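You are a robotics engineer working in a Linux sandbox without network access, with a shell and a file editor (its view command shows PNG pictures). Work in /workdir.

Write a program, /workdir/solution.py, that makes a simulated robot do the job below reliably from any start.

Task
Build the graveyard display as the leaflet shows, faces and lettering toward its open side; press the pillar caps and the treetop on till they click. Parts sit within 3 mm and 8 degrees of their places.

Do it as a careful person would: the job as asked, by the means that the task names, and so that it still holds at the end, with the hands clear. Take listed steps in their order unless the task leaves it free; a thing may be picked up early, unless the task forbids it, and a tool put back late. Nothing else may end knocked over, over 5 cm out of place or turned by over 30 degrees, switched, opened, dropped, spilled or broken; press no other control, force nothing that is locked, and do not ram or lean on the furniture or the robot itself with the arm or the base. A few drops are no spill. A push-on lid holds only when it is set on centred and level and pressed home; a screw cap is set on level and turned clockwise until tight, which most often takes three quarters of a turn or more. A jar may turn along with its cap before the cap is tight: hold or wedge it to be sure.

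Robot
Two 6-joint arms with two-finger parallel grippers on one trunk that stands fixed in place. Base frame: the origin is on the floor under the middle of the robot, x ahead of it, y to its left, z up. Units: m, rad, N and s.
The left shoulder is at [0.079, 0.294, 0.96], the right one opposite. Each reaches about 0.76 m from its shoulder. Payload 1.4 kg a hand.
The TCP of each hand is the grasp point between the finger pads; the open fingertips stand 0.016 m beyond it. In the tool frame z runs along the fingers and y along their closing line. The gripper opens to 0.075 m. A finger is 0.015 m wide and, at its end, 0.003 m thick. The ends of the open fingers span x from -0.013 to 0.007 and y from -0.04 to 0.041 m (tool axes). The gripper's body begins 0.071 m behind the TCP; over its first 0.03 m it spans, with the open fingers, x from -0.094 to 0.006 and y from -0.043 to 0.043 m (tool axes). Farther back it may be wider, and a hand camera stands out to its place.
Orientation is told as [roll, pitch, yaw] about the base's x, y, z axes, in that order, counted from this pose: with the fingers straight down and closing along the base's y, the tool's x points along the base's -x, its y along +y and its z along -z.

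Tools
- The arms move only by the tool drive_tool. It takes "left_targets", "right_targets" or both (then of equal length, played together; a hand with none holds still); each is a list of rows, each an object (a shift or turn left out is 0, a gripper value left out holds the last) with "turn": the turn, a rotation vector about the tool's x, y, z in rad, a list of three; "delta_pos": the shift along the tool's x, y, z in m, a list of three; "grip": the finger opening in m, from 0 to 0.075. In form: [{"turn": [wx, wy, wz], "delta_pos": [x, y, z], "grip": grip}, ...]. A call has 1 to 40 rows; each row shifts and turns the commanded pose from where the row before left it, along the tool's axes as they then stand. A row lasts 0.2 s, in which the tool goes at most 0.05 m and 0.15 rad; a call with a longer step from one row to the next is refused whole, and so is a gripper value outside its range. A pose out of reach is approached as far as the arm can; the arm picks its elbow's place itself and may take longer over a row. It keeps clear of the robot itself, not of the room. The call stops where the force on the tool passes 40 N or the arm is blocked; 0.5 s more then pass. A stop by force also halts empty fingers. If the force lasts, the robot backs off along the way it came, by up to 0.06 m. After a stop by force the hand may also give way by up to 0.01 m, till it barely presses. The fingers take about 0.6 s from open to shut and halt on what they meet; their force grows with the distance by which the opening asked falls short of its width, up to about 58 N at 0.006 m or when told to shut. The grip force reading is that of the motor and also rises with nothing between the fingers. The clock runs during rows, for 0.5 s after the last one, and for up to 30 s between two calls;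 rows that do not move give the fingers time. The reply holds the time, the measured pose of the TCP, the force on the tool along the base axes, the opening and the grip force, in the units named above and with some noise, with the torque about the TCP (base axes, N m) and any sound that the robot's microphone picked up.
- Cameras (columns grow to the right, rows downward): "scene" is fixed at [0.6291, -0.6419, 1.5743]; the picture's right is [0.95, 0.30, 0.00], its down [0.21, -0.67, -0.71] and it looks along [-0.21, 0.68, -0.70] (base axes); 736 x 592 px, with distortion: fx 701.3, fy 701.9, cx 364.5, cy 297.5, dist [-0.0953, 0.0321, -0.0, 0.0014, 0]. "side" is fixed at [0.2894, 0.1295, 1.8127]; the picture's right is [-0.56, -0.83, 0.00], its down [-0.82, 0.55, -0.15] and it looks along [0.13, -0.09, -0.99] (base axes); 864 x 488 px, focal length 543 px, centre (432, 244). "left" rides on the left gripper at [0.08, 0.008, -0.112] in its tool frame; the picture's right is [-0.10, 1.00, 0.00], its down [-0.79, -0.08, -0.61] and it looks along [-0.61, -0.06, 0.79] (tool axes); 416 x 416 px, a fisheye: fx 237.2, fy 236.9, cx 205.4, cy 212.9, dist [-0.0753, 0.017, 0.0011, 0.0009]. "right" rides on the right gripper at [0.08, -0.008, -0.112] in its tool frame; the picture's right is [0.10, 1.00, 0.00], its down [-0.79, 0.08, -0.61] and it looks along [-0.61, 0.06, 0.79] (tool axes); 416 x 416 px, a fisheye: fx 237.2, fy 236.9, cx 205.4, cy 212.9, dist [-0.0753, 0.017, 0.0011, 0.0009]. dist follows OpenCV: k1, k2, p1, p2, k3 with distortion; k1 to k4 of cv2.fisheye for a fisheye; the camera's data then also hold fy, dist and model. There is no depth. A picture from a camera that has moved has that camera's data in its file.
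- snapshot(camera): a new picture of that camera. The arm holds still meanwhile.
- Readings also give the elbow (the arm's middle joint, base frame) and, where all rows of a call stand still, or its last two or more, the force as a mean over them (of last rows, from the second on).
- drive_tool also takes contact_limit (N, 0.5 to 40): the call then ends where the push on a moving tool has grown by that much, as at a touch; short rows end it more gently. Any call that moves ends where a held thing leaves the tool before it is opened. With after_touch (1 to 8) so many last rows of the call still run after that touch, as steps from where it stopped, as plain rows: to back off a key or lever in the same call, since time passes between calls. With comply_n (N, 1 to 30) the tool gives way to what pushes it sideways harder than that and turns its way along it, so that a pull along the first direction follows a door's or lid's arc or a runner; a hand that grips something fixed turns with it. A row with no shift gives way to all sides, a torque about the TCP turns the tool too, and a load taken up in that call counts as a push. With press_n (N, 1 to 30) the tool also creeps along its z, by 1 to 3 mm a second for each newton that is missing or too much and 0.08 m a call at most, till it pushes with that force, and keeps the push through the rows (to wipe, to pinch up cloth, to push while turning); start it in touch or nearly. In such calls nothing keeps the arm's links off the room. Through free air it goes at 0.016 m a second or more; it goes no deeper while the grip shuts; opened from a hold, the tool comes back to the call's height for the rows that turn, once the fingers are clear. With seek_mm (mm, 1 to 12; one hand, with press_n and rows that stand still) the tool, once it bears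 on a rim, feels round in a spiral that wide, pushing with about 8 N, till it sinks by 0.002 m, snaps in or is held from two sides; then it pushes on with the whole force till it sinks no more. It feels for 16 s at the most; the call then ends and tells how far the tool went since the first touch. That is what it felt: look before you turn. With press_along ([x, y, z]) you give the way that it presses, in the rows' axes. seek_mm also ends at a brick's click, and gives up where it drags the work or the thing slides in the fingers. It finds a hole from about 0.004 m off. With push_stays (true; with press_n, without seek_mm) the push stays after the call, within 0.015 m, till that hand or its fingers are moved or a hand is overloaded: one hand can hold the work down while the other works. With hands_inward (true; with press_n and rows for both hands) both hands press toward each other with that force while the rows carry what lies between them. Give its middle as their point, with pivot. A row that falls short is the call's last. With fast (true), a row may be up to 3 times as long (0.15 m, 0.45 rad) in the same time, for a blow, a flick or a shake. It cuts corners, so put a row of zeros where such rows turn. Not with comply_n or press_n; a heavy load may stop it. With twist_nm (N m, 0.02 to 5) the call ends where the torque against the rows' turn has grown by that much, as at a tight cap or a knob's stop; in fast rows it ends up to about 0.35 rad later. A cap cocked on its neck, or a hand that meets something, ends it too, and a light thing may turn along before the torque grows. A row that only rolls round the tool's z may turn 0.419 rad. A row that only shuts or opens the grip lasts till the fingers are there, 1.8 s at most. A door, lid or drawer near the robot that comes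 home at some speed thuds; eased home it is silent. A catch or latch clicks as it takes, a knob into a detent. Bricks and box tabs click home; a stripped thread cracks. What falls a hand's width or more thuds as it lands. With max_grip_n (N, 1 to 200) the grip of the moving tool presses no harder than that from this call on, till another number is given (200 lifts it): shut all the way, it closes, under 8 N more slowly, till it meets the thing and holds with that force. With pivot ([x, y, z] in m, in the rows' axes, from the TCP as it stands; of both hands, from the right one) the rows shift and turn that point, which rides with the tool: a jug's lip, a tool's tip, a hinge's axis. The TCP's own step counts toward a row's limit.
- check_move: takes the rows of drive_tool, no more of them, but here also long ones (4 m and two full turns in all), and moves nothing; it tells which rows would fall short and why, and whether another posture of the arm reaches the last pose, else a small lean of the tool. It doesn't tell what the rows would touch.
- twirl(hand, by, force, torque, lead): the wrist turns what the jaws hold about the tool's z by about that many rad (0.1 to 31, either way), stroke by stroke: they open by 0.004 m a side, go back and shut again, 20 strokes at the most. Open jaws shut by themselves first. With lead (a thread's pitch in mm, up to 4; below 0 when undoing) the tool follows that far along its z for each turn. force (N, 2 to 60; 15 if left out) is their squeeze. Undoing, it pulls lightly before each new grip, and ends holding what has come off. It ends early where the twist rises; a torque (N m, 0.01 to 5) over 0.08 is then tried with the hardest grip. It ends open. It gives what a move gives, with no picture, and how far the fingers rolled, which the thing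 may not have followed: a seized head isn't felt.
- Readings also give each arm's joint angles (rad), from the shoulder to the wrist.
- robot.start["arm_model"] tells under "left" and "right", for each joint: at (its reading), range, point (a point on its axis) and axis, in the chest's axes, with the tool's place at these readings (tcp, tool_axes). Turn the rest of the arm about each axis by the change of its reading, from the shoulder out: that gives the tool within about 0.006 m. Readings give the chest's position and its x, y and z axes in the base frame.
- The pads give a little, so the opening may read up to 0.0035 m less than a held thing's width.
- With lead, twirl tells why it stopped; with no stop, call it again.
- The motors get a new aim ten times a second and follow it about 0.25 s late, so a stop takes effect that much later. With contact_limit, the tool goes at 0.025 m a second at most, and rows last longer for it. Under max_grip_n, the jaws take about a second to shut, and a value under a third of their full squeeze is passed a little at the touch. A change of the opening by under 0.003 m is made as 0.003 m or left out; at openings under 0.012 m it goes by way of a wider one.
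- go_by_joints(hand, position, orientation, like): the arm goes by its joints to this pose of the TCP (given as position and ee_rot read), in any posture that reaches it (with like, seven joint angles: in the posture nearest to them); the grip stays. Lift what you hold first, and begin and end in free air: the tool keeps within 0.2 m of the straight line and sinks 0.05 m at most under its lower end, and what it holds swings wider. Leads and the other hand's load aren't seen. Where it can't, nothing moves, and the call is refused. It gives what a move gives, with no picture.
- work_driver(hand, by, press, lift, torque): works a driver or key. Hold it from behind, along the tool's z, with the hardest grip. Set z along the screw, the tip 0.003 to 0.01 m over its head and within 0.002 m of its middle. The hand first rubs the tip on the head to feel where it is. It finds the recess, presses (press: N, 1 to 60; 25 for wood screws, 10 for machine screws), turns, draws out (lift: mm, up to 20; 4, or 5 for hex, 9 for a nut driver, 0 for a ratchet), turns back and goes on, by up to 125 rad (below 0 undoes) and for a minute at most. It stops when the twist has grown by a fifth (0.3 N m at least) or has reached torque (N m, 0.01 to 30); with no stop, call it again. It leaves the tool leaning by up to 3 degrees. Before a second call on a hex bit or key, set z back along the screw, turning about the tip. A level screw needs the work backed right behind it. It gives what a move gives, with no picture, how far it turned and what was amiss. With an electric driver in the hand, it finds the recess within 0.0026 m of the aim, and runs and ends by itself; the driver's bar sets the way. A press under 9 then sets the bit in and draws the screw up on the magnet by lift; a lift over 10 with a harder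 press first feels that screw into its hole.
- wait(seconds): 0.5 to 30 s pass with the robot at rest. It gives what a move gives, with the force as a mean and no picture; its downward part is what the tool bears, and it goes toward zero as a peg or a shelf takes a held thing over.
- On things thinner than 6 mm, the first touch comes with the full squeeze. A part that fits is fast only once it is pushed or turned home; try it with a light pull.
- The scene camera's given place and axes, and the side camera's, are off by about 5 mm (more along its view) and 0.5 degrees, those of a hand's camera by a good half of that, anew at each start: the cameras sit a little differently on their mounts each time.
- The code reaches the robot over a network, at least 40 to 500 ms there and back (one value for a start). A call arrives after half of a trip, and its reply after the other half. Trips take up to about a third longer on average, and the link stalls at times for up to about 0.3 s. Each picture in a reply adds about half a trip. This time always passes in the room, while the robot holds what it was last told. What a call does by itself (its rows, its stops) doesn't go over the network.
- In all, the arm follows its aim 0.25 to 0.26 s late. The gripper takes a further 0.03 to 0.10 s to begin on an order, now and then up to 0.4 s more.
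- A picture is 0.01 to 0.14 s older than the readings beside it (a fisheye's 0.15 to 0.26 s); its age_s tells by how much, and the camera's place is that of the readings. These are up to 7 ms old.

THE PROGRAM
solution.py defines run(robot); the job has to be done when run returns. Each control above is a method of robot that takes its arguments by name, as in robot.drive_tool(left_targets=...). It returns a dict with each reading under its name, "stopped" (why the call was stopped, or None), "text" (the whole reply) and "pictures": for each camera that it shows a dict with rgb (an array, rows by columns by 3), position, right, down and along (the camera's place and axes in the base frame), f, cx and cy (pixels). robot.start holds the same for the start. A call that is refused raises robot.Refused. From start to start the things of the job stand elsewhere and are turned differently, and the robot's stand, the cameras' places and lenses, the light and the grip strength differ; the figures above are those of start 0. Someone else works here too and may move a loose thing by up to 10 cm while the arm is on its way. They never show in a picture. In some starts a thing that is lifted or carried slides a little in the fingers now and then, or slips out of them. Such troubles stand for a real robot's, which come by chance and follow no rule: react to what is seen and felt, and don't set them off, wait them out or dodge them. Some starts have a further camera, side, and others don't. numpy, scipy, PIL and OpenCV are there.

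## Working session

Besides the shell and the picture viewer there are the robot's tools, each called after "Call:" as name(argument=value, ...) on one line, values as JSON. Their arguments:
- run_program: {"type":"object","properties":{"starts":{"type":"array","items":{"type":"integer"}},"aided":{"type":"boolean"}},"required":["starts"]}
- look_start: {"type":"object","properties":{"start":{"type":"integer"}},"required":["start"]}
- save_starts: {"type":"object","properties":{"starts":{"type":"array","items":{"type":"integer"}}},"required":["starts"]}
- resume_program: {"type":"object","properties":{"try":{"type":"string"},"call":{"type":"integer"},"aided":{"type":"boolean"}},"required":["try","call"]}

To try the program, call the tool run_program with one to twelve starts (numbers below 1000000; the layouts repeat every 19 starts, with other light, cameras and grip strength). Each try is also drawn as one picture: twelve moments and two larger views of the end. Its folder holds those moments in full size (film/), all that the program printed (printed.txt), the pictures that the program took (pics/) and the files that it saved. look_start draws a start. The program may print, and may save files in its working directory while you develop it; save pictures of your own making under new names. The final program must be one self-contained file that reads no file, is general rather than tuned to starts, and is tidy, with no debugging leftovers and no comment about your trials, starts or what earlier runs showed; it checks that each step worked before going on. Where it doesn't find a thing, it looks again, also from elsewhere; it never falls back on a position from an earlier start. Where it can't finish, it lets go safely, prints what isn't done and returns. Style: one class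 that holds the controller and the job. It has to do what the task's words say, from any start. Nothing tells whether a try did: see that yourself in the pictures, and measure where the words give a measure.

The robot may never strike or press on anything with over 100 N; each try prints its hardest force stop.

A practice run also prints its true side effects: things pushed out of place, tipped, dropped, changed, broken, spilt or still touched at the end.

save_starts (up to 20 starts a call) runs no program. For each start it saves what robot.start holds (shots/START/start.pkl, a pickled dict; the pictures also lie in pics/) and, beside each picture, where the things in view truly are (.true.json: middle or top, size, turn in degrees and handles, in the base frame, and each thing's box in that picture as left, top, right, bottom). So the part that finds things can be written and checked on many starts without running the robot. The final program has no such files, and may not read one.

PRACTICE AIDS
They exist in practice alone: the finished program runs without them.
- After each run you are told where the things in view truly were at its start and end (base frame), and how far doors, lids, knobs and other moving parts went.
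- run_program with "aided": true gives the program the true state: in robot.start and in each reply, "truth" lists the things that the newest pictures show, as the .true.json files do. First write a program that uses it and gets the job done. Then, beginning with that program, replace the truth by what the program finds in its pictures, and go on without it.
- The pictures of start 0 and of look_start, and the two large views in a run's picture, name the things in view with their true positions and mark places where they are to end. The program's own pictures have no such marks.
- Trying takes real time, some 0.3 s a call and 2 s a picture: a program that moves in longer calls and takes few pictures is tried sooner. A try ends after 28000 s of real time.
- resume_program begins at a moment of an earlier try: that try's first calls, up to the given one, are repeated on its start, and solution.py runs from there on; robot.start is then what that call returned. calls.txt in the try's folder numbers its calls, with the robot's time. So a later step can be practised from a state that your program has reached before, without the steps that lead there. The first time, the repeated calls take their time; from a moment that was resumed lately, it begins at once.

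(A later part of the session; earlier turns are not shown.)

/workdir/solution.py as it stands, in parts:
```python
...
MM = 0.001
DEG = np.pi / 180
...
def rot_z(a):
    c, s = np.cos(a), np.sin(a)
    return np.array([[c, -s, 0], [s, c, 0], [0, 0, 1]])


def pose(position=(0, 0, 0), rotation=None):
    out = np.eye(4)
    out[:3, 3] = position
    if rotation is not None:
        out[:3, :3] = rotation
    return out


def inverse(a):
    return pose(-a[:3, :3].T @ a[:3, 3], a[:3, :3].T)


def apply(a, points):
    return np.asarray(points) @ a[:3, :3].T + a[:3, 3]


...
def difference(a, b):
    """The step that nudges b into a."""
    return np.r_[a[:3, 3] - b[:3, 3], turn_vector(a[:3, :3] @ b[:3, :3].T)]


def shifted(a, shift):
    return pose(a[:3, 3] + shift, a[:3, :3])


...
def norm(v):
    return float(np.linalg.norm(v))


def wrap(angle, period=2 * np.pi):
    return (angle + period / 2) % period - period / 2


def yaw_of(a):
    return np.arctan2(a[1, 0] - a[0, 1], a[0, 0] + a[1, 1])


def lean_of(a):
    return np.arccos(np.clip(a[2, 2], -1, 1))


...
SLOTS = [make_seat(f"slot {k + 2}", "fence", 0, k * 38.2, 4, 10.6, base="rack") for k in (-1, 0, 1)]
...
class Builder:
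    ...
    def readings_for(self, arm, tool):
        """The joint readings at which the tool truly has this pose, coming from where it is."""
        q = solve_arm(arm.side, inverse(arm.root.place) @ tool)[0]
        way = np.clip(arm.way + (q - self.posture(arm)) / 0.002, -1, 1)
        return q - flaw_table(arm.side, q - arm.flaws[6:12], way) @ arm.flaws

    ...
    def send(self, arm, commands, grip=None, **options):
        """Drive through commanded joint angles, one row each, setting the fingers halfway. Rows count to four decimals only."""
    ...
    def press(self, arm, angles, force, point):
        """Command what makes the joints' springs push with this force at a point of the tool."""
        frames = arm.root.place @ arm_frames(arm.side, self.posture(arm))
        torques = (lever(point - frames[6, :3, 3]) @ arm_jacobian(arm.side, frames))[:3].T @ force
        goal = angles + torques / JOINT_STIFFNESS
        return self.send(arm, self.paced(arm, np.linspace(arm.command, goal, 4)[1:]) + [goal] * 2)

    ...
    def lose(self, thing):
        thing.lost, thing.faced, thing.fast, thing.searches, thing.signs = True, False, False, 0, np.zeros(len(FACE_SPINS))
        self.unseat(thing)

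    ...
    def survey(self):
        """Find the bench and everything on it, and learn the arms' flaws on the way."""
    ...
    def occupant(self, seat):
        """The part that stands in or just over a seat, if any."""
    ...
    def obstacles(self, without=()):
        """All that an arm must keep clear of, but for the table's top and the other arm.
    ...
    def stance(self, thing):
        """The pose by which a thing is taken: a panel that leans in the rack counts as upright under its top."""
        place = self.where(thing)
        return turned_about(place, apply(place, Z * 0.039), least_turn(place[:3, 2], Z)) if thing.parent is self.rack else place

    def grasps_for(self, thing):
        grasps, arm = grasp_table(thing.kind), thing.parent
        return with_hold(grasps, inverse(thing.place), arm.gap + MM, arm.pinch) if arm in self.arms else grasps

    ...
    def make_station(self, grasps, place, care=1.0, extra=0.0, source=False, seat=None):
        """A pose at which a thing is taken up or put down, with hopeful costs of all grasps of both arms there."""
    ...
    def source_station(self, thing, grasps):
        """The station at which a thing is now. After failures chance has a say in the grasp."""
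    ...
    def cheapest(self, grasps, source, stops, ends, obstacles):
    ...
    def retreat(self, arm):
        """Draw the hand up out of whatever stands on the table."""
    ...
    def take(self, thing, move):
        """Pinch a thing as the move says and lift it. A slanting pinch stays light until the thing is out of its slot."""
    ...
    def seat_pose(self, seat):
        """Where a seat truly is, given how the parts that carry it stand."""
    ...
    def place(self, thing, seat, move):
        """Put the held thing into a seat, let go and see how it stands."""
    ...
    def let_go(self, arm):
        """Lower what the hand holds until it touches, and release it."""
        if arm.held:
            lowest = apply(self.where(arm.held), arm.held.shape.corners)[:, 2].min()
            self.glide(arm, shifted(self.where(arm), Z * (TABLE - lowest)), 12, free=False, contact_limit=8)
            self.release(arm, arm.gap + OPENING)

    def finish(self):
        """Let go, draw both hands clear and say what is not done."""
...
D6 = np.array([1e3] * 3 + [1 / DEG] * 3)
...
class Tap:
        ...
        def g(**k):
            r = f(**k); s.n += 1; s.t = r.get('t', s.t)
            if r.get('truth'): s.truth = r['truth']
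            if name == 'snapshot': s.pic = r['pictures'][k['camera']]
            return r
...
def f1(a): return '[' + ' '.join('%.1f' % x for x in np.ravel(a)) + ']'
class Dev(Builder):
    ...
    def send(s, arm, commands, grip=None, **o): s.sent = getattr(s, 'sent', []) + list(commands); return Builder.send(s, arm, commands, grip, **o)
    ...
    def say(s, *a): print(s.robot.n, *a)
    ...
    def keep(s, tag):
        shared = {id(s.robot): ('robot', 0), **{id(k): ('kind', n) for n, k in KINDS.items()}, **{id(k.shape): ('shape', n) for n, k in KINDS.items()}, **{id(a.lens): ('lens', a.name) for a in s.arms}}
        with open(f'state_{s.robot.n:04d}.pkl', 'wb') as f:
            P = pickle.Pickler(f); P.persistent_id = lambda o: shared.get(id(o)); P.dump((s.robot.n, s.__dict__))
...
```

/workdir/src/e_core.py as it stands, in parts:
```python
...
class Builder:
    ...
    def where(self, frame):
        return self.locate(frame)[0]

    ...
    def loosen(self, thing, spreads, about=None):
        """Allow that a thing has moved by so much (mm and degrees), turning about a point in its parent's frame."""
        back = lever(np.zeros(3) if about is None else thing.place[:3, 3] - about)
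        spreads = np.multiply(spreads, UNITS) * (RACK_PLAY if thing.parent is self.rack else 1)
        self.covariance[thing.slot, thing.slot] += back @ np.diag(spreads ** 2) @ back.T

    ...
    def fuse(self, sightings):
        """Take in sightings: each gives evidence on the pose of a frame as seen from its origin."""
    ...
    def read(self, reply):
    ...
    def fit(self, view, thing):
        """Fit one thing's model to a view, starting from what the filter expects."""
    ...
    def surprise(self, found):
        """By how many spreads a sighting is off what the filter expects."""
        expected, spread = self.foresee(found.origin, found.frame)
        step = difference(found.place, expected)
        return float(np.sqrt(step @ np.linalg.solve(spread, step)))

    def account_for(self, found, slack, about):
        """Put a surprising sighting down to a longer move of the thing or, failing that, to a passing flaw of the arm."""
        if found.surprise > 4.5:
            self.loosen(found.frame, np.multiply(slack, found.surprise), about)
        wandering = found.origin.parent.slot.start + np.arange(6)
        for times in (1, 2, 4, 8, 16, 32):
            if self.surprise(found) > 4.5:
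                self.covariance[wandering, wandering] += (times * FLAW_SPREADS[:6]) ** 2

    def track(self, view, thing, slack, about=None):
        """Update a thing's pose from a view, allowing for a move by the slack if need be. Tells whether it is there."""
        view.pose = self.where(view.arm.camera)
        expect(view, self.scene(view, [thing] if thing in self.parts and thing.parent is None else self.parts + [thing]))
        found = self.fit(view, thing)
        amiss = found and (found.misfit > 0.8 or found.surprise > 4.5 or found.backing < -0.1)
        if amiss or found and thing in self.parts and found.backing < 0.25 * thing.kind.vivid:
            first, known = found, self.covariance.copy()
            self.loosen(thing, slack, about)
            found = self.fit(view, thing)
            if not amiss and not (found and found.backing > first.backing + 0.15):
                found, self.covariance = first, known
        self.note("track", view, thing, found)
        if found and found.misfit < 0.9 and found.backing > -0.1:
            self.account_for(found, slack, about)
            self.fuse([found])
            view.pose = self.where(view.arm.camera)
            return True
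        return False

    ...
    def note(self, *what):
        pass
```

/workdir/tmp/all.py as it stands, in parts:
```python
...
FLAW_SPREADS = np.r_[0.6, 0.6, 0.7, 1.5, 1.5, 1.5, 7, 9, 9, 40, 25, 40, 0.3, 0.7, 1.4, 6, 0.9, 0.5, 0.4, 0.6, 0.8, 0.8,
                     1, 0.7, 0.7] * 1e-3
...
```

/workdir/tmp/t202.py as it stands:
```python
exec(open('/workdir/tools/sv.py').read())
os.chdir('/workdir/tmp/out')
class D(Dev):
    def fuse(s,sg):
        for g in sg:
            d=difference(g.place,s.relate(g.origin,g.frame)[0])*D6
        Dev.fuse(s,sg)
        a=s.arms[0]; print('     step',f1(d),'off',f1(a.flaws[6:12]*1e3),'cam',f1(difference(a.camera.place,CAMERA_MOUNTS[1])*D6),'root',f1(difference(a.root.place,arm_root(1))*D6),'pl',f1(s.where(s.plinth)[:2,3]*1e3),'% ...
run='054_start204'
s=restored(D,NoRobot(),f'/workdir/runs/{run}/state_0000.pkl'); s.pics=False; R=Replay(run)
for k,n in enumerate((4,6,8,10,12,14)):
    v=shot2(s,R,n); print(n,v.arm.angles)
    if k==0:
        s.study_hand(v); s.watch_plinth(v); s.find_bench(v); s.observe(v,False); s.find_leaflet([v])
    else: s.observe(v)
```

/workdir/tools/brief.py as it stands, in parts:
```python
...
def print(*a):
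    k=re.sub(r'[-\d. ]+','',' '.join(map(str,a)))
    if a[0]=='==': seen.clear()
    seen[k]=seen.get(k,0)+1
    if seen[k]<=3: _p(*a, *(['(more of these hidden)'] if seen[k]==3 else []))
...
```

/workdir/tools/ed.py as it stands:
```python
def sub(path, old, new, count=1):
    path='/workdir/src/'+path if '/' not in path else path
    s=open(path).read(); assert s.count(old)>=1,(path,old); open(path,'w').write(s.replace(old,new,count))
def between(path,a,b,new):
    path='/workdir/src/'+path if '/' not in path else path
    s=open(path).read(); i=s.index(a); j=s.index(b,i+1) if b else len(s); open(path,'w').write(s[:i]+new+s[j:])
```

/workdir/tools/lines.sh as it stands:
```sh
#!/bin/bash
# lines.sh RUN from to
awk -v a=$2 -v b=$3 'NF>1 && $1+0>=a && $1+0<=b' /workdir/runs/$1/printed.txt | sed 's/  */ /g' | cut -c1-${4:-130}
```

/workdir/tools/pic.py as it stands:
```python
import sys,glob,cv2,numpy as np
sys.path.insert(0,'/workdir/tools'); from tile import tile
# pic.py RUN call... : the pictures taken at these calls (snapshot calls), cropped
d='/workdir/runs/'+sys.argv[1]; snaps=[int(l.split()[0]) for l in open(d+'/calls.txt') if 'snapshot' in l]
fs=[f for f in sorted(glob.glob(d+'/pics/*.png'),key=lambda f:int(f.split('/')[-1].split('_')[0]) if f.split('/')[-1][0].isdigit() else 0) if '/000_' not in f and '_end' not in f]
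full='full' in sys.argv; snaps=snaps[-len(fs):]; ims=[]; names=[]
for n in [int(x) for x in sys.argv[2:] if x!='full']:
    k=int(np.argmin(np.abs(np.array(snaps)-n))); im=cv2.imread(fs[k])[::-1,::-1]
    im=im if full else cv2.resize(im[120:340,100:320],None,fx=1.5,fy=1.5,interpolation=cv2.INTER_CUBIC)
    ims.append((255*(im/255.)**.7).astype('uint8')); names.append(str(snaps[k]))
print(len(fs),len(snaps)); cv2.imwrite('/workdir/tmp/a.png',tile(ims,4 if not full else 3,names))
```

```bash
cd /workdir; tools/lines.sh 054_start204 0 36 160; head -24 runs/054_start204/calls.txt; ls runs/054_start204/pics | head -30; python tools/pic.py 054_start204 6 8 10 12 14 16 18 full
```

```text
4 plinth q0.13 s1.8 b0.88 
4 bench [647.8 260.9 740.0] -89.34 6256.68 27578.02
4 FOUND fence [647.8 260.9 744.0] up [0.0 0.0 1.0] yaw -89 [58.2 449.1 304.4] 
4 rack q0.50 s2.4 b0.20 
4 FOUND trunk [656.0 -189.3 744.0] up [0.0 0.0 1.0] yaw -89 [85.5 108.9 104.0] 
4 FOUND cross [655.4 -135.0 744.0] up [0.0 0.0 1.0] yaw -89 [56.0 148.1 95.1] 
6 plinth q0.07 s1.4 b0.84 
6 FOUND fence [615.1 261.7 744.0] up [0.0 0.0 1.0] yaw -89 [1214.1 2025.3 1744.0] 
6 FOUND fence [691.5 262.5 744.0] up [0.0 0.0 1.0] yaw -89 [1021.9 1293.6 1242.6] 
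6 rack q0.21 s0.9 b0.27 
6 stand q0.16 s1.2 b0.47 
8 plinth q0.42 s13.0 b0.51 
8 stand q1.26 s4.5 b-0.03 
10 plinth q0.66 s16.0 b0.83 
10 rack q1.28 s3.1 b0.03 
12 plinth q0.64 s19.3 b0.46 
12 rack q1.32 s5.4 b0.02 
12 GAP fence [613.8 262.8 744.0] -1399/1877
14 plinth q0.59 s11.6 b0.73 
14 stand q1.30 s3.3 b-0.10 
16 plinth q0.32 s13.3 b0.75 
16 rack q1.38 s2.4 b0.06 
18 plinth q0.24 s9.8 b0.74 
18 FOUND fence [612.3 264.0 744.0] up [0.0 0.0 1.0] yaw -87 [34.2 610.6 317.4] 
18 rack q1.01 s3.4 b0.17 
18 stand q1.38 s5.8 b-0.25 
21 plinth q0.27 s5.8 b0.77 
23 plinth q0.16 s3.2 b0.89 
23 stand q0.12 s4.7 b0.48 
25 plinth q0.10 s4.1 b0.89 
25 rack q1.34 s6.5 b0.19 
25 stand q0.12 s2.1 b0.76 
27 plinth q0.20 s0.6 b0.82 
27 stand q0.12 s1.3 b0.47 
29 plinth q0.06 s1.3 b0.94 
29 rack q1.33 s2.2 b0.05 
29 stand q0.13 s1.4 b0.72 
31 plinth q0.12 s1.0 b0.88 
31 rack q1.37 s3.5 b-0.00 
31 stand q0.16 s1.3 b0.68 
33 plinth q0.12 s3.3 b0.90 
33 stand q0.12 s1.6 b0.68 
35 plinth q0.06 s1.1 b0.93 
35 stand q0.11 s1.0 b0.65 
36 FOUND pillar [487.5 -29.7 740.0] up [0.0 0.0 1.0] yaw 97 [6107.1 10112.4 8201.4] 
36 FOUND headstone [505.6 -83.6 740.0] up [0.0 0.0 1.0] yaw 122 [5320.1 9511.8 7542.8] 
36 FOUND pillar [485.2 83.4 740.0] up [0.0 0.0 1.0] yaw 142 [3839.4 8365.4 6160.8] 
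36 FOUND orange pumpkin [601.4 -106.6 740.0] up [0.0 0.0 1.0] yaw -18 [3829.0 6720.8 4866.1] 
36 FOUND pillar [532.3 201.9 740.0] up [0.0 0.0 1.0] yaw -38 [3521.5 8094.9 5961.9] 
36 FOUND mound [449.2 -182.7 740.0] up [0.0 0.0 1.0] yaw 75 [3419.3 7578.0 4920.0] 
36 FOUND doll [457.5 -130.2 740.0] up [0.0 0.0 1.0] yaw -110 [2827.1 10329.1 5528.7] 
36 FOUND treetop [518.0 -132.1 748.3] up [-0.1 -1.0 0.1] yaw -139 [2351.3 6356.5 4085.8] 
36 FOUND cap [507.1 296.2 740.0] up [0.0 0.0 1.0] yaw 10 [2026.2 2823.7 2466.4] 
36 FOUND pillar [484.4 354.7 740.0] up [0.0 0.0 1.0] yaw 152 [1920.4 4188.3 3429.0] 
36 FOUND cap [477.1 200.5 740.0] up [0.0 0.0 1.0] yaw 4 [1914.2 2695.7 2394.8] 
36 FOUND cap [420.8 -78.1 740.0] up [0.0 0.0 1.0] yaw 8 [1781.8 2791.0 2346.8] 
36 FOUND yellow pumpkin [445.7 -23.5 740.0] up [0.0 0.0 1.0] yaw 5 [897.9 1833.3 1204.8] 
36 FOUND cap [400.3 343.0 740.0] up [0.0 0.0 1.0] yaw 12 [405.2 945.4 748.9] 
36 FOUND mound [449.8 -182.1 740.0] up [0.0 0.0 1.0] yaw 77 [4313.4 5180.5 4571.9] 
36 FOUND orange pumpkin [601.1 -106.0 740.0] up [0.0 0.0 1.0] yaw 8 [3692.3 4650.0 3931.6] 
36 FOUND doll [457.2 -129.0 740.0] up [0.0 0.0 1.0] yaw -110 [2946.6 6528.8 4079.7] 
36 FOUND treetop [518.5 -131.0 748.3] up [-0.1 -1.0 0.1] yaw -141 [2454.3 3250.4 2738.5] 
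36 FOUND headstone [501.4 -73.8 740.0] up [0.0 0.0 1.0] yaw -63 [1941.6 3238.4 2773.9] 
36 FOUND pillar [482.6 87.8 740.0] up [0.0 0.0 1.0] yaw -2 [1655.6 2667.6 2321.5] 
36 FOUND pillar [531.0 199.0 740.0] up [0.0 0.0 1.0] yaw 142 [1256.2 2124.2 1855.4] 
36 FOUND ghost [519.4 248.3 740.0] up [0.0 0.0 1.0] yaw 74 [469.9 834.2 734.2] 
36 FOUND yellow pumpkin [442.4 -16.6 740.0] up [0.0 0.0 1.0] yaw 8 [272.4 417.9 307.8] 
36 FOUND headstone [527.5 202.1 740.0] up [0.0 0.0 1.0] yaw -16 [3832.9 7384.4 5863.2] 
36 FOUND ghost [520.1 248.7 740.0] up [0.0 0.0 1.0] yaw 3 [2509.5 4297.3 3532.1] 
36 FOUND pillar [485.4 354.3 740.0] up [0.0 0.0 1.0] yaw 150 [1984.5 4222.5 3514.2] 
36 FOUND pillar [741.9 303.7 749.0] up [1.0 0.0 0.0] yaw 85 [828.3 3089.7 1800.1] 
36 FOUND cap [484.1 356.8 740.0] up [0.0 0.0 1.0] yaw 46 [171.8 798.3 701.8] 
36 DRAG [-104.1 12.8 0.0] 79.72 7.95 ['yellow pumpkin', 'pillar', 'pillar']
36 PLAN t116 cpu27 aside pillar [482.6 87.8] left cost 0.4 to [443.2 262.8] tilts 10 10 w18 z24 lean False
Setback: the fingers do not get to the plinth.
Setback: the plinth is not where it was.
Setback: the fingers do not get to the plinth.
Setback: the plinth cannot be brought within reach.
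Setback: the plinth cannot be brought within reach.
Setback: the mound does not go in.
Setback: the plinth cannot be brought within reach.
Setback: the mound does not go in.
Setback: the plinth cannot be brought within reach.
Setback: the fingers did not get the headstone.
Setback: there is no room for the hand.
Setback: the fingers did not get the headstone.
Setback: the fingers did not get the headstone.
Setback: there is no room for the hand.
Setback: there is no room for the hand.
Setback: the fingers did not get the headstone.
Setback: the fingers did not get the headstone.
Setback: the fingers did not get the headstone.
Setback: there is no room for the hand.
Setback: there is no room for the hand.
Setback: no way to move the headstone.
Setback: the fingers did not get the headstone.
Setback: there is no room for the hand.
Setback: there is no room for the hand.
Setback: the fingers do not get to the headstone.
Setback: the fingers did not get the headstone.
Setback: there is no room for the hand.
Setback: no way to move the headstone.
Setback: no way to move the headstone.
Setback: the fingers did not get the headstone.
Setback: there is no room for the hand.
Not done: headstone, doll, ghost, trunk, back left pillar, back right pillar, front left pillar, front right pillar, back fence, left fence, right fence, back l
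1 4.9 s drive_tool
2 10.3 s drive_tool
3 17.2 s drive_tool
4 17.5 s snapshot
5 23.4 s drive_tool
6 23.7 s snapshot
7 28.5 s drive_tool
8 28.7 s snapshot
9 34.6 s drive_tool
10 34.8 s snapshot
11 39.4 s drive_tool
12 39.6 s snapshot
13 46.5 s drive_tool
14 46.7 s snapshot
15 53.6 s drive_tool
16 53.9 s snapshot
17 60.2 s drive_tool
18 60.5 s snapshot
19 67.5 s drive_tool
20 74.4 s drive_tool
21 74.7 s snapshot
22 80.7 s drive_tool
23 81.0 s snapshot
24 85.4 s drive_tool
000_left.json
000_left.png
000_right.json
000_right.png
000_scene.json
000_scene.png
000_side.json
000_side.png
006_left.json
006_left.png
009_left.json
009_left.png
012_left.json
012_left.png
015_left.json
015_left.png
017_left.json
017_left.png
021_left.json
021_left.png
024_left.json
024_left.png
027_left.json
027_left.png
032_right.json
032_right.png
035_right.json
035_right.png
037_right.json
037_right.png
203 203
```

View /workdir/tmp/a.png

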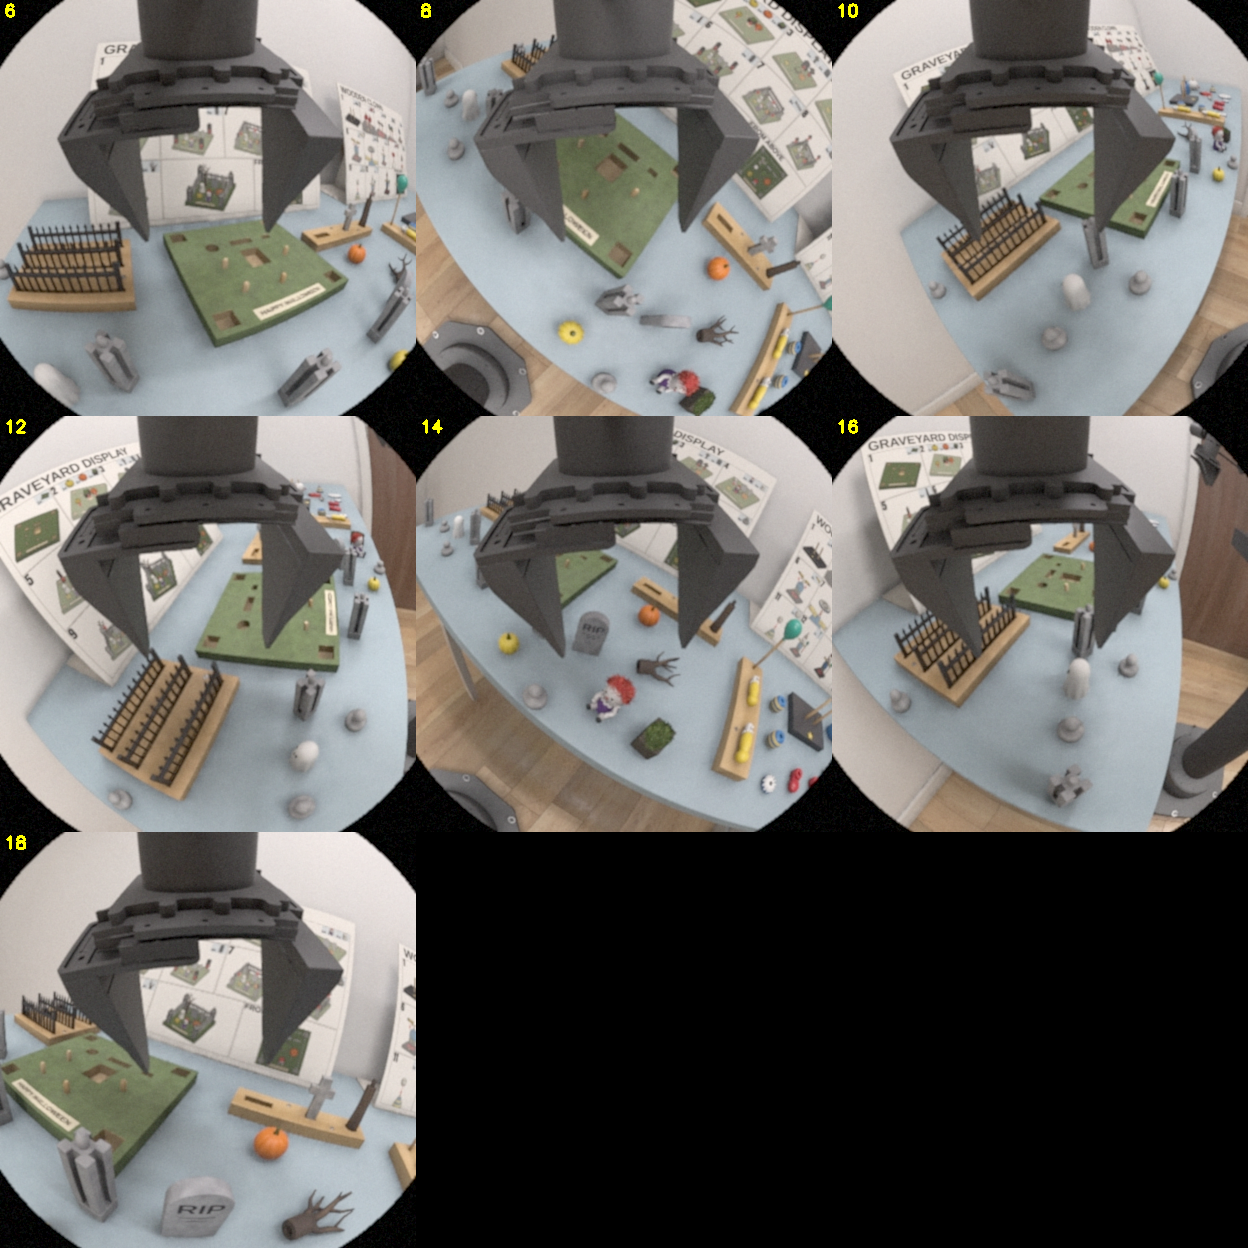

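```bash
cd /workdir; PYTHONPATH=tools python - <<'E'
from ed import *
between('src/e_core.py','    def account_for(self','    def track(self','''    def unsettle(self, arm, found):
        """Put what is surprising in a sighting down to a passing flaw of the arm, so that it leaves no lasting mark."""
        wandering = arm.slot.start + np.arange(6)
        for times in (1, 2, 4, 8, 16, 32):
            if self.surprise(found) > 4.5:
                self.covariance[wandering, wandering] += (times * FLAW_SPREADS[:6]) ** 2

''')
s=open('src/e_core.py').read()
i=s.index('    def unsettle'); print(s[i:i+2200])
E
```

```text
    def unsettle(self, arm, found):
        """Put what is surprising in a sighting down to a passing flaw of the arm, so that it leaves no lasting mark."""
        wandering = arm.slot.start + np.arange(6)
        for times in (1, 2, 4, 8, 16, 32):
            if self.surprise(found) > 4.5:
                self.covariance[wandering, wandering] += (times * FLAW_SPREADS[:6]) ** 2

    def track(self, view, thing, slack, about=None):
        """Update a thing's pose from a view, allowing for a move by the slack if need be. Tells whether it is there."""
        view.pose = self.where(view.arm.camera)
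        expect(view, self.scene(view, [thing] if thing in self.parts and thing.parent is None else self.parts + [thing]))
        found = self.fit(view, thing)
        amiss = found and (found.misfit > 0.8 or found.surprise > 4.5 or found.backing < -0.1)
        if amiss or found and thing in self.parts and found.backing < 0.25 * thing.kind.vivid:
            first, known = found, self.covariance.copy()
            self.loosen(thing, slack, about)
            found = self.fit(view, thing)
            if not amiss and not (found and found.backing > first.backing + 0.15):
                found, self.covariance = first, known
        self.note("track", view, thing, found)
        if found and found.misfit < 0.9 and found.backing > -0.1:
            self.account_for(found, slack, about)
            self.fuse([found])
            view.pose = self.where(view.arm.camera)
            return True
        return False

    def in_sight(self, view, thing):
        """How many pixels of a thing the view should show, as last expected."""
        return 0 if thing.lost else support([view], thing.kind.dots, self.where(thing)[None])[1, 0]

    def in_plain_sight(self, view, thing):
        """Whether the view should show a fair part of a thing, not hidden by other parts."""
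        expect(view, self.scene(view, [thing]))
        shown = self.in_sight(view, thing)
        expect(view, self.scene(view, self.parts))
        return shown > max(150, 0.6 * self.in_sight(view, thing))

    def screened(self, view, thing):
        """Whether other things hide most of what the hand leaves to b
```

```bash
cd /workdir; cat tools/ed.py
```

```text
def sub(path, old, new, count=1):
    path='/workdir/src/'+path if '/' not in path else path
    s=open(path).read(); assert s.count(old)>=1,(path,old); open(path,'w').write(s.replace(old,new,count))
def between(path,a,b,new):
    path='/workdir/src/'+path if '/' not in path else path
    s=open(path).read(); i=s.index(a); j=s.index(b,i+1) if b else len(s); open(path,'w').write(s[:i]+new+s[j:])
```

```bash
cd /workdir; for d in runs/045_* runs/047_* runs/054_*; do awk -v d=${d#runs/} '{ for(i=2;i<=NF;i++) if ($i ~ /^q[0-9]/ && $(i+1) ~ /^s[0-9]/) { q=substr($i,2)+0; s=substr($(i+1),2)+0; b=substr($(i+2),2)+0; if (s>5.5 && q<0.9 && b>-0.1 && $2!="opinion") printf "%s:%s/q%.2f/s%.0f%s ", $1,substr($2,1,5),q,s,($(i+3)=="held"?"H":"") } } END {print " <" d}' $d/printed.txt | cut -c1-420; done
```

```text
 <045_start100
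181:heads/q0.51/s8 196:heads/q0.32/s7 213:heads/q0.16/s8H 225:heads/q0.44/s6H 227:heads/q0.23/s6H  <045_start101
206:cross/q0.31/s6 671:plint/q0.08/s6  <045_start102
 <045_start103
 <045_start106
751:ghost/q0.25/s6 786:ghost/q0.21/s6 876:ghost/q0.08/s6 910:plint/q0.43/s7 930:rack/q0.21/s6 1075:plint/q0.48/s6 1085:plint/q0.38/s6 1093:stand/q0.43/s6 1095:plint/q0.46/s7 1095:stand/q0.37/s6 1108:plint/q0.43/s8 1108:rack/q0.26/s7 1108:stand/q0.29/s7 1113:plint/q0.56/s6 1113:stand/q0.30/s7 1115:plint/q0.36/s7 1115:stand/q0.44/s8  <045_start108
287:trunk/q0.21/s6  <045_start112
 <045_start96
 <045_start97
459:plint/q0.36/s6  <045_start98
 <047_start104
25:rack/q0.60/s7 27:stand/q0.15/s7 31:stand/q0.15/s6 166:plint/q0.11/s11  <047_start105
 <047_start113
36:plint/q0.08/s8 36:stand/q0.21/s7 207:cross/q0.20/s6H 441:pilla/q0.64/s8 616:fence/q0.75/s6 633:fence/q0.88/s7 656:fence/q0.59/s6 693:fence/q0.46/s11 698:fence/q0.84/s6 765:fence/q0.63/s8 797:rack/q0.61/s6 800:fence/q0.76/s6 813:fence/q0.89/s8 842:fence/q0.83/s7 855:fence/q0.58/s8  <047_start121
 <047_start123
 <047_start127
183:cross/q0.19/s6H 261:cross/q0.24/s7H 668:fence/q0.62/s6  <047_start140
 <047_start142
185:cross/q0.27/s6H 483:trunk/q0.46/s7H 501:trunk/q0.40/s7  <047_start159
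 <047_start99
25:rack/q0.45/s6 162:cross/q0.28/s6H 527:plint/q0.59/s23 556:plint/q0.86/s15 593:plint/q0.41/s9 596:plint/q0.75/s22  <054_start200
 <054_start201
 <054_start202
 <054_start203
8:plint/q0.42/s13 10:plint/q0.66/s16 12:plint/q0.64/s19 14:plint/q0.59/s12 16:plint/q0.32/s13 18:plint/q0.24/s10 21:plint/q0.27/s6 85:plint/q0.08/s17 101:plint/q0.24/s13 103:plint/q0.10/s14 107:plint/q0.06/s8 182:plint/q0.13/s10 185:plint/q0.13/s8 208:plint/q0.13/s8 232:plint/q0.13/s7 270:plint/q0.11/s7 296:plint/q0.13/s6 437:rack/q0.42/s6 463:heads/q0.46/s6 477:plint/q0.13/s6 509:heads/q0.56/s8 541:heads/q0.54/s7 56
 <054_start205
 <054_start206
556:plint/q0.49/s6  <054_start207
670:stand/q0.11/s6  <054_start208
 <054_start209
```

```bash
cd /workdir; PYTHONPATH=tools python - <<'E'
from ed import *
sub('src/e_core.py','''        self.note("track", view, thing, found)
        if found and found.misfit < 0.9 and found.backing > -0.1:
            self.account_for(found, slack, about)
            self.fuse([found])
            view.pose = self.where(view.arm.camera)
            return True
        return False
''','''        if found and found.surprise > 5.5 and np.any(slack):
            self.loosen(thing, np.multiply(slack, found.surprise / 2), about)
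            found = self.fit(view, thing)
        self.note("track", view, thing, found)
        if not found or found.backing < -0.1 or found.misfit > (0.9 if found.surprise < 5.5 else 0.3):
            return False
        self.unsettle(view.arm, found)
        self.fuse([found])
        view.pose = self.where(view.arm.camera)
        return True
''')
E
sed -i 's/(4,6,8,10,12,14)/(4,6,8,10,12,14,16,18)/' tmp/t202.py; python tmp/t202.py 2>&1 | cut -c1-220 | tail -n +18; python tmp/t200.py 054_start204 | cut -c1-600
```

```text
6   stand q0.16 s1.3 b0.47 
     step [1.7 2.6 5.4 -0.1 0.0 -0.2] off [5.0 -4.9 -2.0 -21.6 23.3 -23.4] cam [-0.6 -2.0 -3.8 0.2 -0.1 0.0] root [-0.4 -0.1 -0.3 0.2 -0.7 -0.0] pl [635.0 55.4] -84.7
8 [0.37 0.95 1.11 0.87 1.2  1.19]
8   plinth q0.06 s2.4 b0.93 
     step [44.1 -14.7 -28.8 0.4 -0.3 0.8] off [5.4 -3.6 -1.1 -25.1 24.0 -21.5] cam [-0.9 -1.8 -3.9 0.2 -0.1 0.0] root [-0.4 -0.0 -0.2 0.2 -0.7 -0.0] pl [585.1 76.0] -85.6
8   stand q0.12 s2.6 b0.57 
     step [0.6 -2.4 -0.7 -0.1 0.0 0.2] off [3.8 -4.4 -0.2 -24.9 21.8 -22.7] cam [-1.1 -2.2 -4.1 0.3 -0.1 0.1] root [-0.4 -0.0 -0.7 0.3 -0.8 -0.0] pl [586.2 76.9] -85.5
10 [ 0.15  0.54  1.65  0.59  1.62 -0.53]
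10   plinth q0.16 s1.4 b0.81 
     step [1.2 -0.8 0.1 0.0 -0.0 0.0] off [3.7 -5.3 1.7 -24.9 20.8 -23.9] cam [-1.3 -2.2 -4.2 0.3 -0.1 0.1] root [-0.3 -0.0 -0.8 0.2 -0.9 -0.0] pl [586.0 77.2] -85.6
10   rack q0.27 s1.2 b0.20 
     step [0.4 0.3 0.1 0.0 0.2 0.1] off [3.7 -4.6 2.2 -24.8 21.0 -24.3] cam [-1.3 -2.1 -4.1 0.3 -0.1 0.1] root [-0.3 -0.0 -0.7 0.2 -0.9 -0.0] pl [585.8 77.3] -85.6
12 [ 0.2   0.96  0.89  1.02  1.54 -0.84]
12   plinth q0.10 s3.1 b0.80 
     step [-3.1 2.1 -0.5 -0.0 -0.6 -0.1] off [3.9 -1.6 4.7 -32.8 21.0 -22.5] cam [-1.7 -2.5 -4.3 0.2 0.0 0.1] root [-0.4 -0.0 0.0 0.2 -1.0 -0.0] pl [585.2 74.3] -85.8
12   rack q0.40 s4.2 b0.38 
     step [-1.1 1.6 1.7 -0.5 -0.3 0.3] off [2.6 -1.0 3.3 -30.7 19.3 -24.2] cam [-1.0 -2.6 -4.2 0.2 -0.0 0.1] root [-0.4 0.0 -0.0 0.2 -1.0 -0.0] pl [585.3 76.8] -85.7
14 [0.75 0.93 1.06 0.81 1.6  1.41]
14   plinth q0.13 s2.3 b0.92 
     step [0.3 2.2 0.0 -0.2 0.1 0.2] off [2.7 -0.8 3.2 -33.8 17.7 -23.1] cam [-1.0 -2.6 -4.4 0.2 0.1 0.1] root [-0.4 0.0 0.6 0.3 -1.0 -0.0] pl [585.7 76.8] -85.7
14   stand q0.17 s1.6 b0.40 
     step [0.7 0.5 0.3 -0.2 0.2 -0.1] off [2.8 -1.3 1.8 -32.0 18.0 -22.8] cam [-0.9 -2.7 -4.4 0.2 0.1 0.1] root [-0.4 0.0 0.4 0.3 -0.9 -0.0] pl [585.7 76.6] -85.7
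16 [ 0.    0.86  1.15  1.04  1.33 -0.96]
16   plinth q0.20 s2.6 b0.78 
     step [1.7 0.5 -0.7 0.2 0.0 -0.2] off [2.6 -1.0 4.0 -33.5 18.7 -25.4] cam [-1.1 -2.7 -4.3 0.1 0.1 0.1] root [-0.4 0.0 0.5 0.2 -0.9 -0.0] pl [586.2 76.8] -85.8
16   rack q0.27 s1.0 b0.31 
     step [0.1 0.0 -0.1 -0.0 0.2 0.1] off [2.7 -0.9 3.8 -33.1 18.9 -25.2] cam [-1.1 -2.6 -4.3 0.1 0.1 0.1] root [-0.4 0.0 0.4 0.2 -0.9 -0.0] pl [586.1 76.7] -85.8
18 [0.64 1.08 0.88 0.67 1.95 1.07]
18   plinth q0.20 s1.3 b0.83 
     step [-0.3 -0.5 -0.6 0.1 0.0 0.1] off [2.6 -0.6 4.0 -33.6 19.2 -24.7] cam [-1.3 -2.6 -4.2 0.2 0.1 0.1] root [-0.4 0.0 0.3 0.2 -0.9 -0.0] pl [586.3 76.5] -85.7
18   rack q0.41 s1.2 b0.22 
     step [-0.3 -0.0 0.4 -0.1 -0.1 0.1] off [2.7 -0.7 3.6 -33.4 19.5 -24.7] cam [-1.3 -2.6 -4.2 0.2 0.1 0.1] root [-0.4 0.0 0.4 0.2 -0.9 -0.0] pl [586.3 76.6] -85.7
18   stand q0.12 s1.3 b0.72 
     step [0.0 0.3 0.1 -0.2 0.2 0.0] off [2.7 -1.1 3.2 -33.0 19.5 -24.9] cam [-1.4 -2.6 -4.2 0.2 0.1 0.1] root [-0.4 0.0 0.3 0.2 -0.9 -0.0] pl [586.2 76.6] -85.7
054_start204 [(0, 'weak', 'pillar', np.float64(0.54)), (1, 'weak', 'pillar', np.float64(0.34)), (2, 'pillar', np.float64(0.55))] DIFF [('headstone', 279, '[496.3 -70.6 767.3]'), ('ghost', 14, '[511.2 255.6 759.5]'), ('pillar', 6, '[481.3 -20.1 772.1]'), ('pillar', 120, '[523.0 205.8 772.1]'), ('pillar', 8, '[475.9 92.0 772.1]'), ('pillar', 16, '[476.8 358.9 772.1]'), ('cap', 16, '[497.4 302.1 751.2]'), ('cap', 14, '[467.4 210.3 751.2]'), ('cap', 157, '[655.8 365.2 751.2]')] near leaflet 59 fence cpu 11
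```

```bash
cd /workdir; cat tools/mk.sh tmp/main.py
cat > tmp/e30.py <<'E'
STRATS = [('S0', 12, None), ('S1', 12, 3.0), ('S2', 8, 2.0), ('S3', 6, 1.5)]
class T(Dev):
    pics = False
    def set_grip(s, arm, gap, **o):
        if o.get('max_grip_n') == 12: o['max_grip_n'] = s.P[1]
        return Dev.set_grip(s, arm, gap, **o)
    def note(s, what, *a):
        if what in ('pull', 'trouble', 'reply', 'grip'): Dev.note(s, what, *a)
    def draw_out(self, arm, start, slant, width):
        out = slant * [1, 1, 0] / norm(slant[:2]); aim, force, level, log = start, 2.5, 0, []
        side = self.P[2]
        for _ in range(24):
            risen = (self.where(arm) - start)[2, 3]
            if risen > (13 if arm.gap < width + 0.5 * MM else 28) * MM or force > 12: break
            if risen > level + 4.5 * MM and arm.gap > width:
                aim, force, level = shifted(start, -0.035 * slant * (1 - 0.14 / max(norm(slant), 0.14))), 2, risen
            lat = 0.5 * norm(slant) * force * (force > 2) if side is None else side * (arm.gap > width) * (force > 2) * (0.6 if level else 1)
            self.press(arm, self.readings_for(arm, shifted(aim, Z * risen)), force * Z + lat * out, apply(self.where(arm), arm.pinch))
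            d = (self.where(arm) - start)[:3, 3] * 1e3
            self.say(f'    pull {force:.1f} lat {lat:.1f} gap {arm.gap*1e3:.1f} sq {arm.squeeze} out {d@out:.1f} up {d[2]:.1f}')
            self.last = (force, d @ out, d[2], d[2] - risen * 1e3, _ + 1); self.top = max(self.top, force)
            force += 0.7 if side is None else 0.5
        self.send(arm, [arm.command] * 5, grip=0, max_grip_n=200)

def run(robot):
    pickle.dump({c: robot.start['pictures'][c] for c in ('left', 'right')}, open('lenses.pkl', 'wb')); s = T(robot)
    s.survey(); s.keep('')
    rng = np.random.default_rng(int(abs(robot.start['left_ft_force'][0]) * 1000 + abs(robot.start['right_ft_force'][1]) * 77))
    todo = [(P, lean) for P in STRATS for lean in (19, 26)]
    for k in rng.permutation(len(todo)):
        s.P, lean = todo[k]; s.top = 0; s.last = None
        try:
            slots = [sl for sl in SLOTS[:3] if s.occupant(sl) and s.seat_pose(sl)[0, 3] < 0.56]
            if not slots: break
            slot = min(slots, key=lambda sl: abs(s.seat_pose(sl)[0, 3] - 0.52)); t = s.busy = s.occupant(slot); g = s.grasps_for(t); arm = s.arms[0]
            src, end = s.source_station(t, g), s.make_station(g, s.seat_pose(slot), seat=slot)
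            tools = s.stance(t) @ g.tools; lam = np.arcsin(np.abs(tools[..., 2, 1]) / np.hypot(tools[..., 2, 1], 1e-9 + np.hypot(tools[..., 0, 1], tools[..., 1, 1]))) / DEG
            bad = (np.abs(lam - lean) > 1) | (tools[..., 0, 2] < 0.1); src.costs[:, bad] = np.inf; src.costs[1] = np.inf; src.checked |= np.isinf(src.costs); src.best = src.costs.min(2)
            m = s.cheapest(g, src, [], [end], s.obstacles([t]))
            if not m: s.say('no move', lean); continue
            m.thing = t; s.say('TRIAL', s.P, lean, 'tilt', round(180 - lean_of(m.tool) / DEG))
            s.take(t, m); slip = difference(inverse(t.place), m.held) * D6
            s.say('RESULT', s.P[0], lean, 'top %.1f' % s.top, 'last', f1(s.last), 'slip', f1(slip))
            m.held = inverse(t.place); m.tool = s.seat_pose(slot) @ pose(rotation=(inverse(s.seat_pose(slot)) @ m.tool @ t.place)[:3, :3]) @ m.held
            m.tool = pose(s.seat_pose(slot)[:3, 3], rot_z(yaw_of(s.seat_pose(slot)) + np.pi * (abs(wrap(yaw_of(s.where(t)) - yaw_of(s.seat_pose(slot)), 2 * np.pi)) > 1.5))) @ m.held
            s.place(t, slot, m)
        except RuntimeError as e:
            s.say('RESULT', s.P[0], lean, 'top %.1f' % s.top, 'last', f1(s.last) if s.last else '', 'FAIL', e)
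            if s.arms[0].held: s.let_go(s.arms[0]); s.lose(t)
            s.retreat(s.arms[0])
    s.finish()
E
tools/mk.sh tmp/e30.py; python -c "import ast;ast.parse(open('solution.py').read())"
```

```text
#!/bin/bash
cd /workdir; (echo "import os; os.environ['OPENBLAS_NUM_THREADS']='1'"; cat src/[a-y]_*.py tools/dev.py $1) > /workdir/solution.py; python -m pyflakes solution.py 2>/dev/null | grep -i undefined; python -c "import ast;ast.parse(open('/workdir/solution.py').read())"
def run(robot):
    import traceback
    s=begin(robot); s.pics=False
    try: s.build()
    except BaseException: print(traceback.format_exc(-3))
    s.say('END t',s.robot.t,'cpu %.0f'%time.process_time(),'real %.0f'%(time.time()-T0),'mem',resource.getrusage(0).ru_maxrss//1000)
    print('\n'*3000)
```

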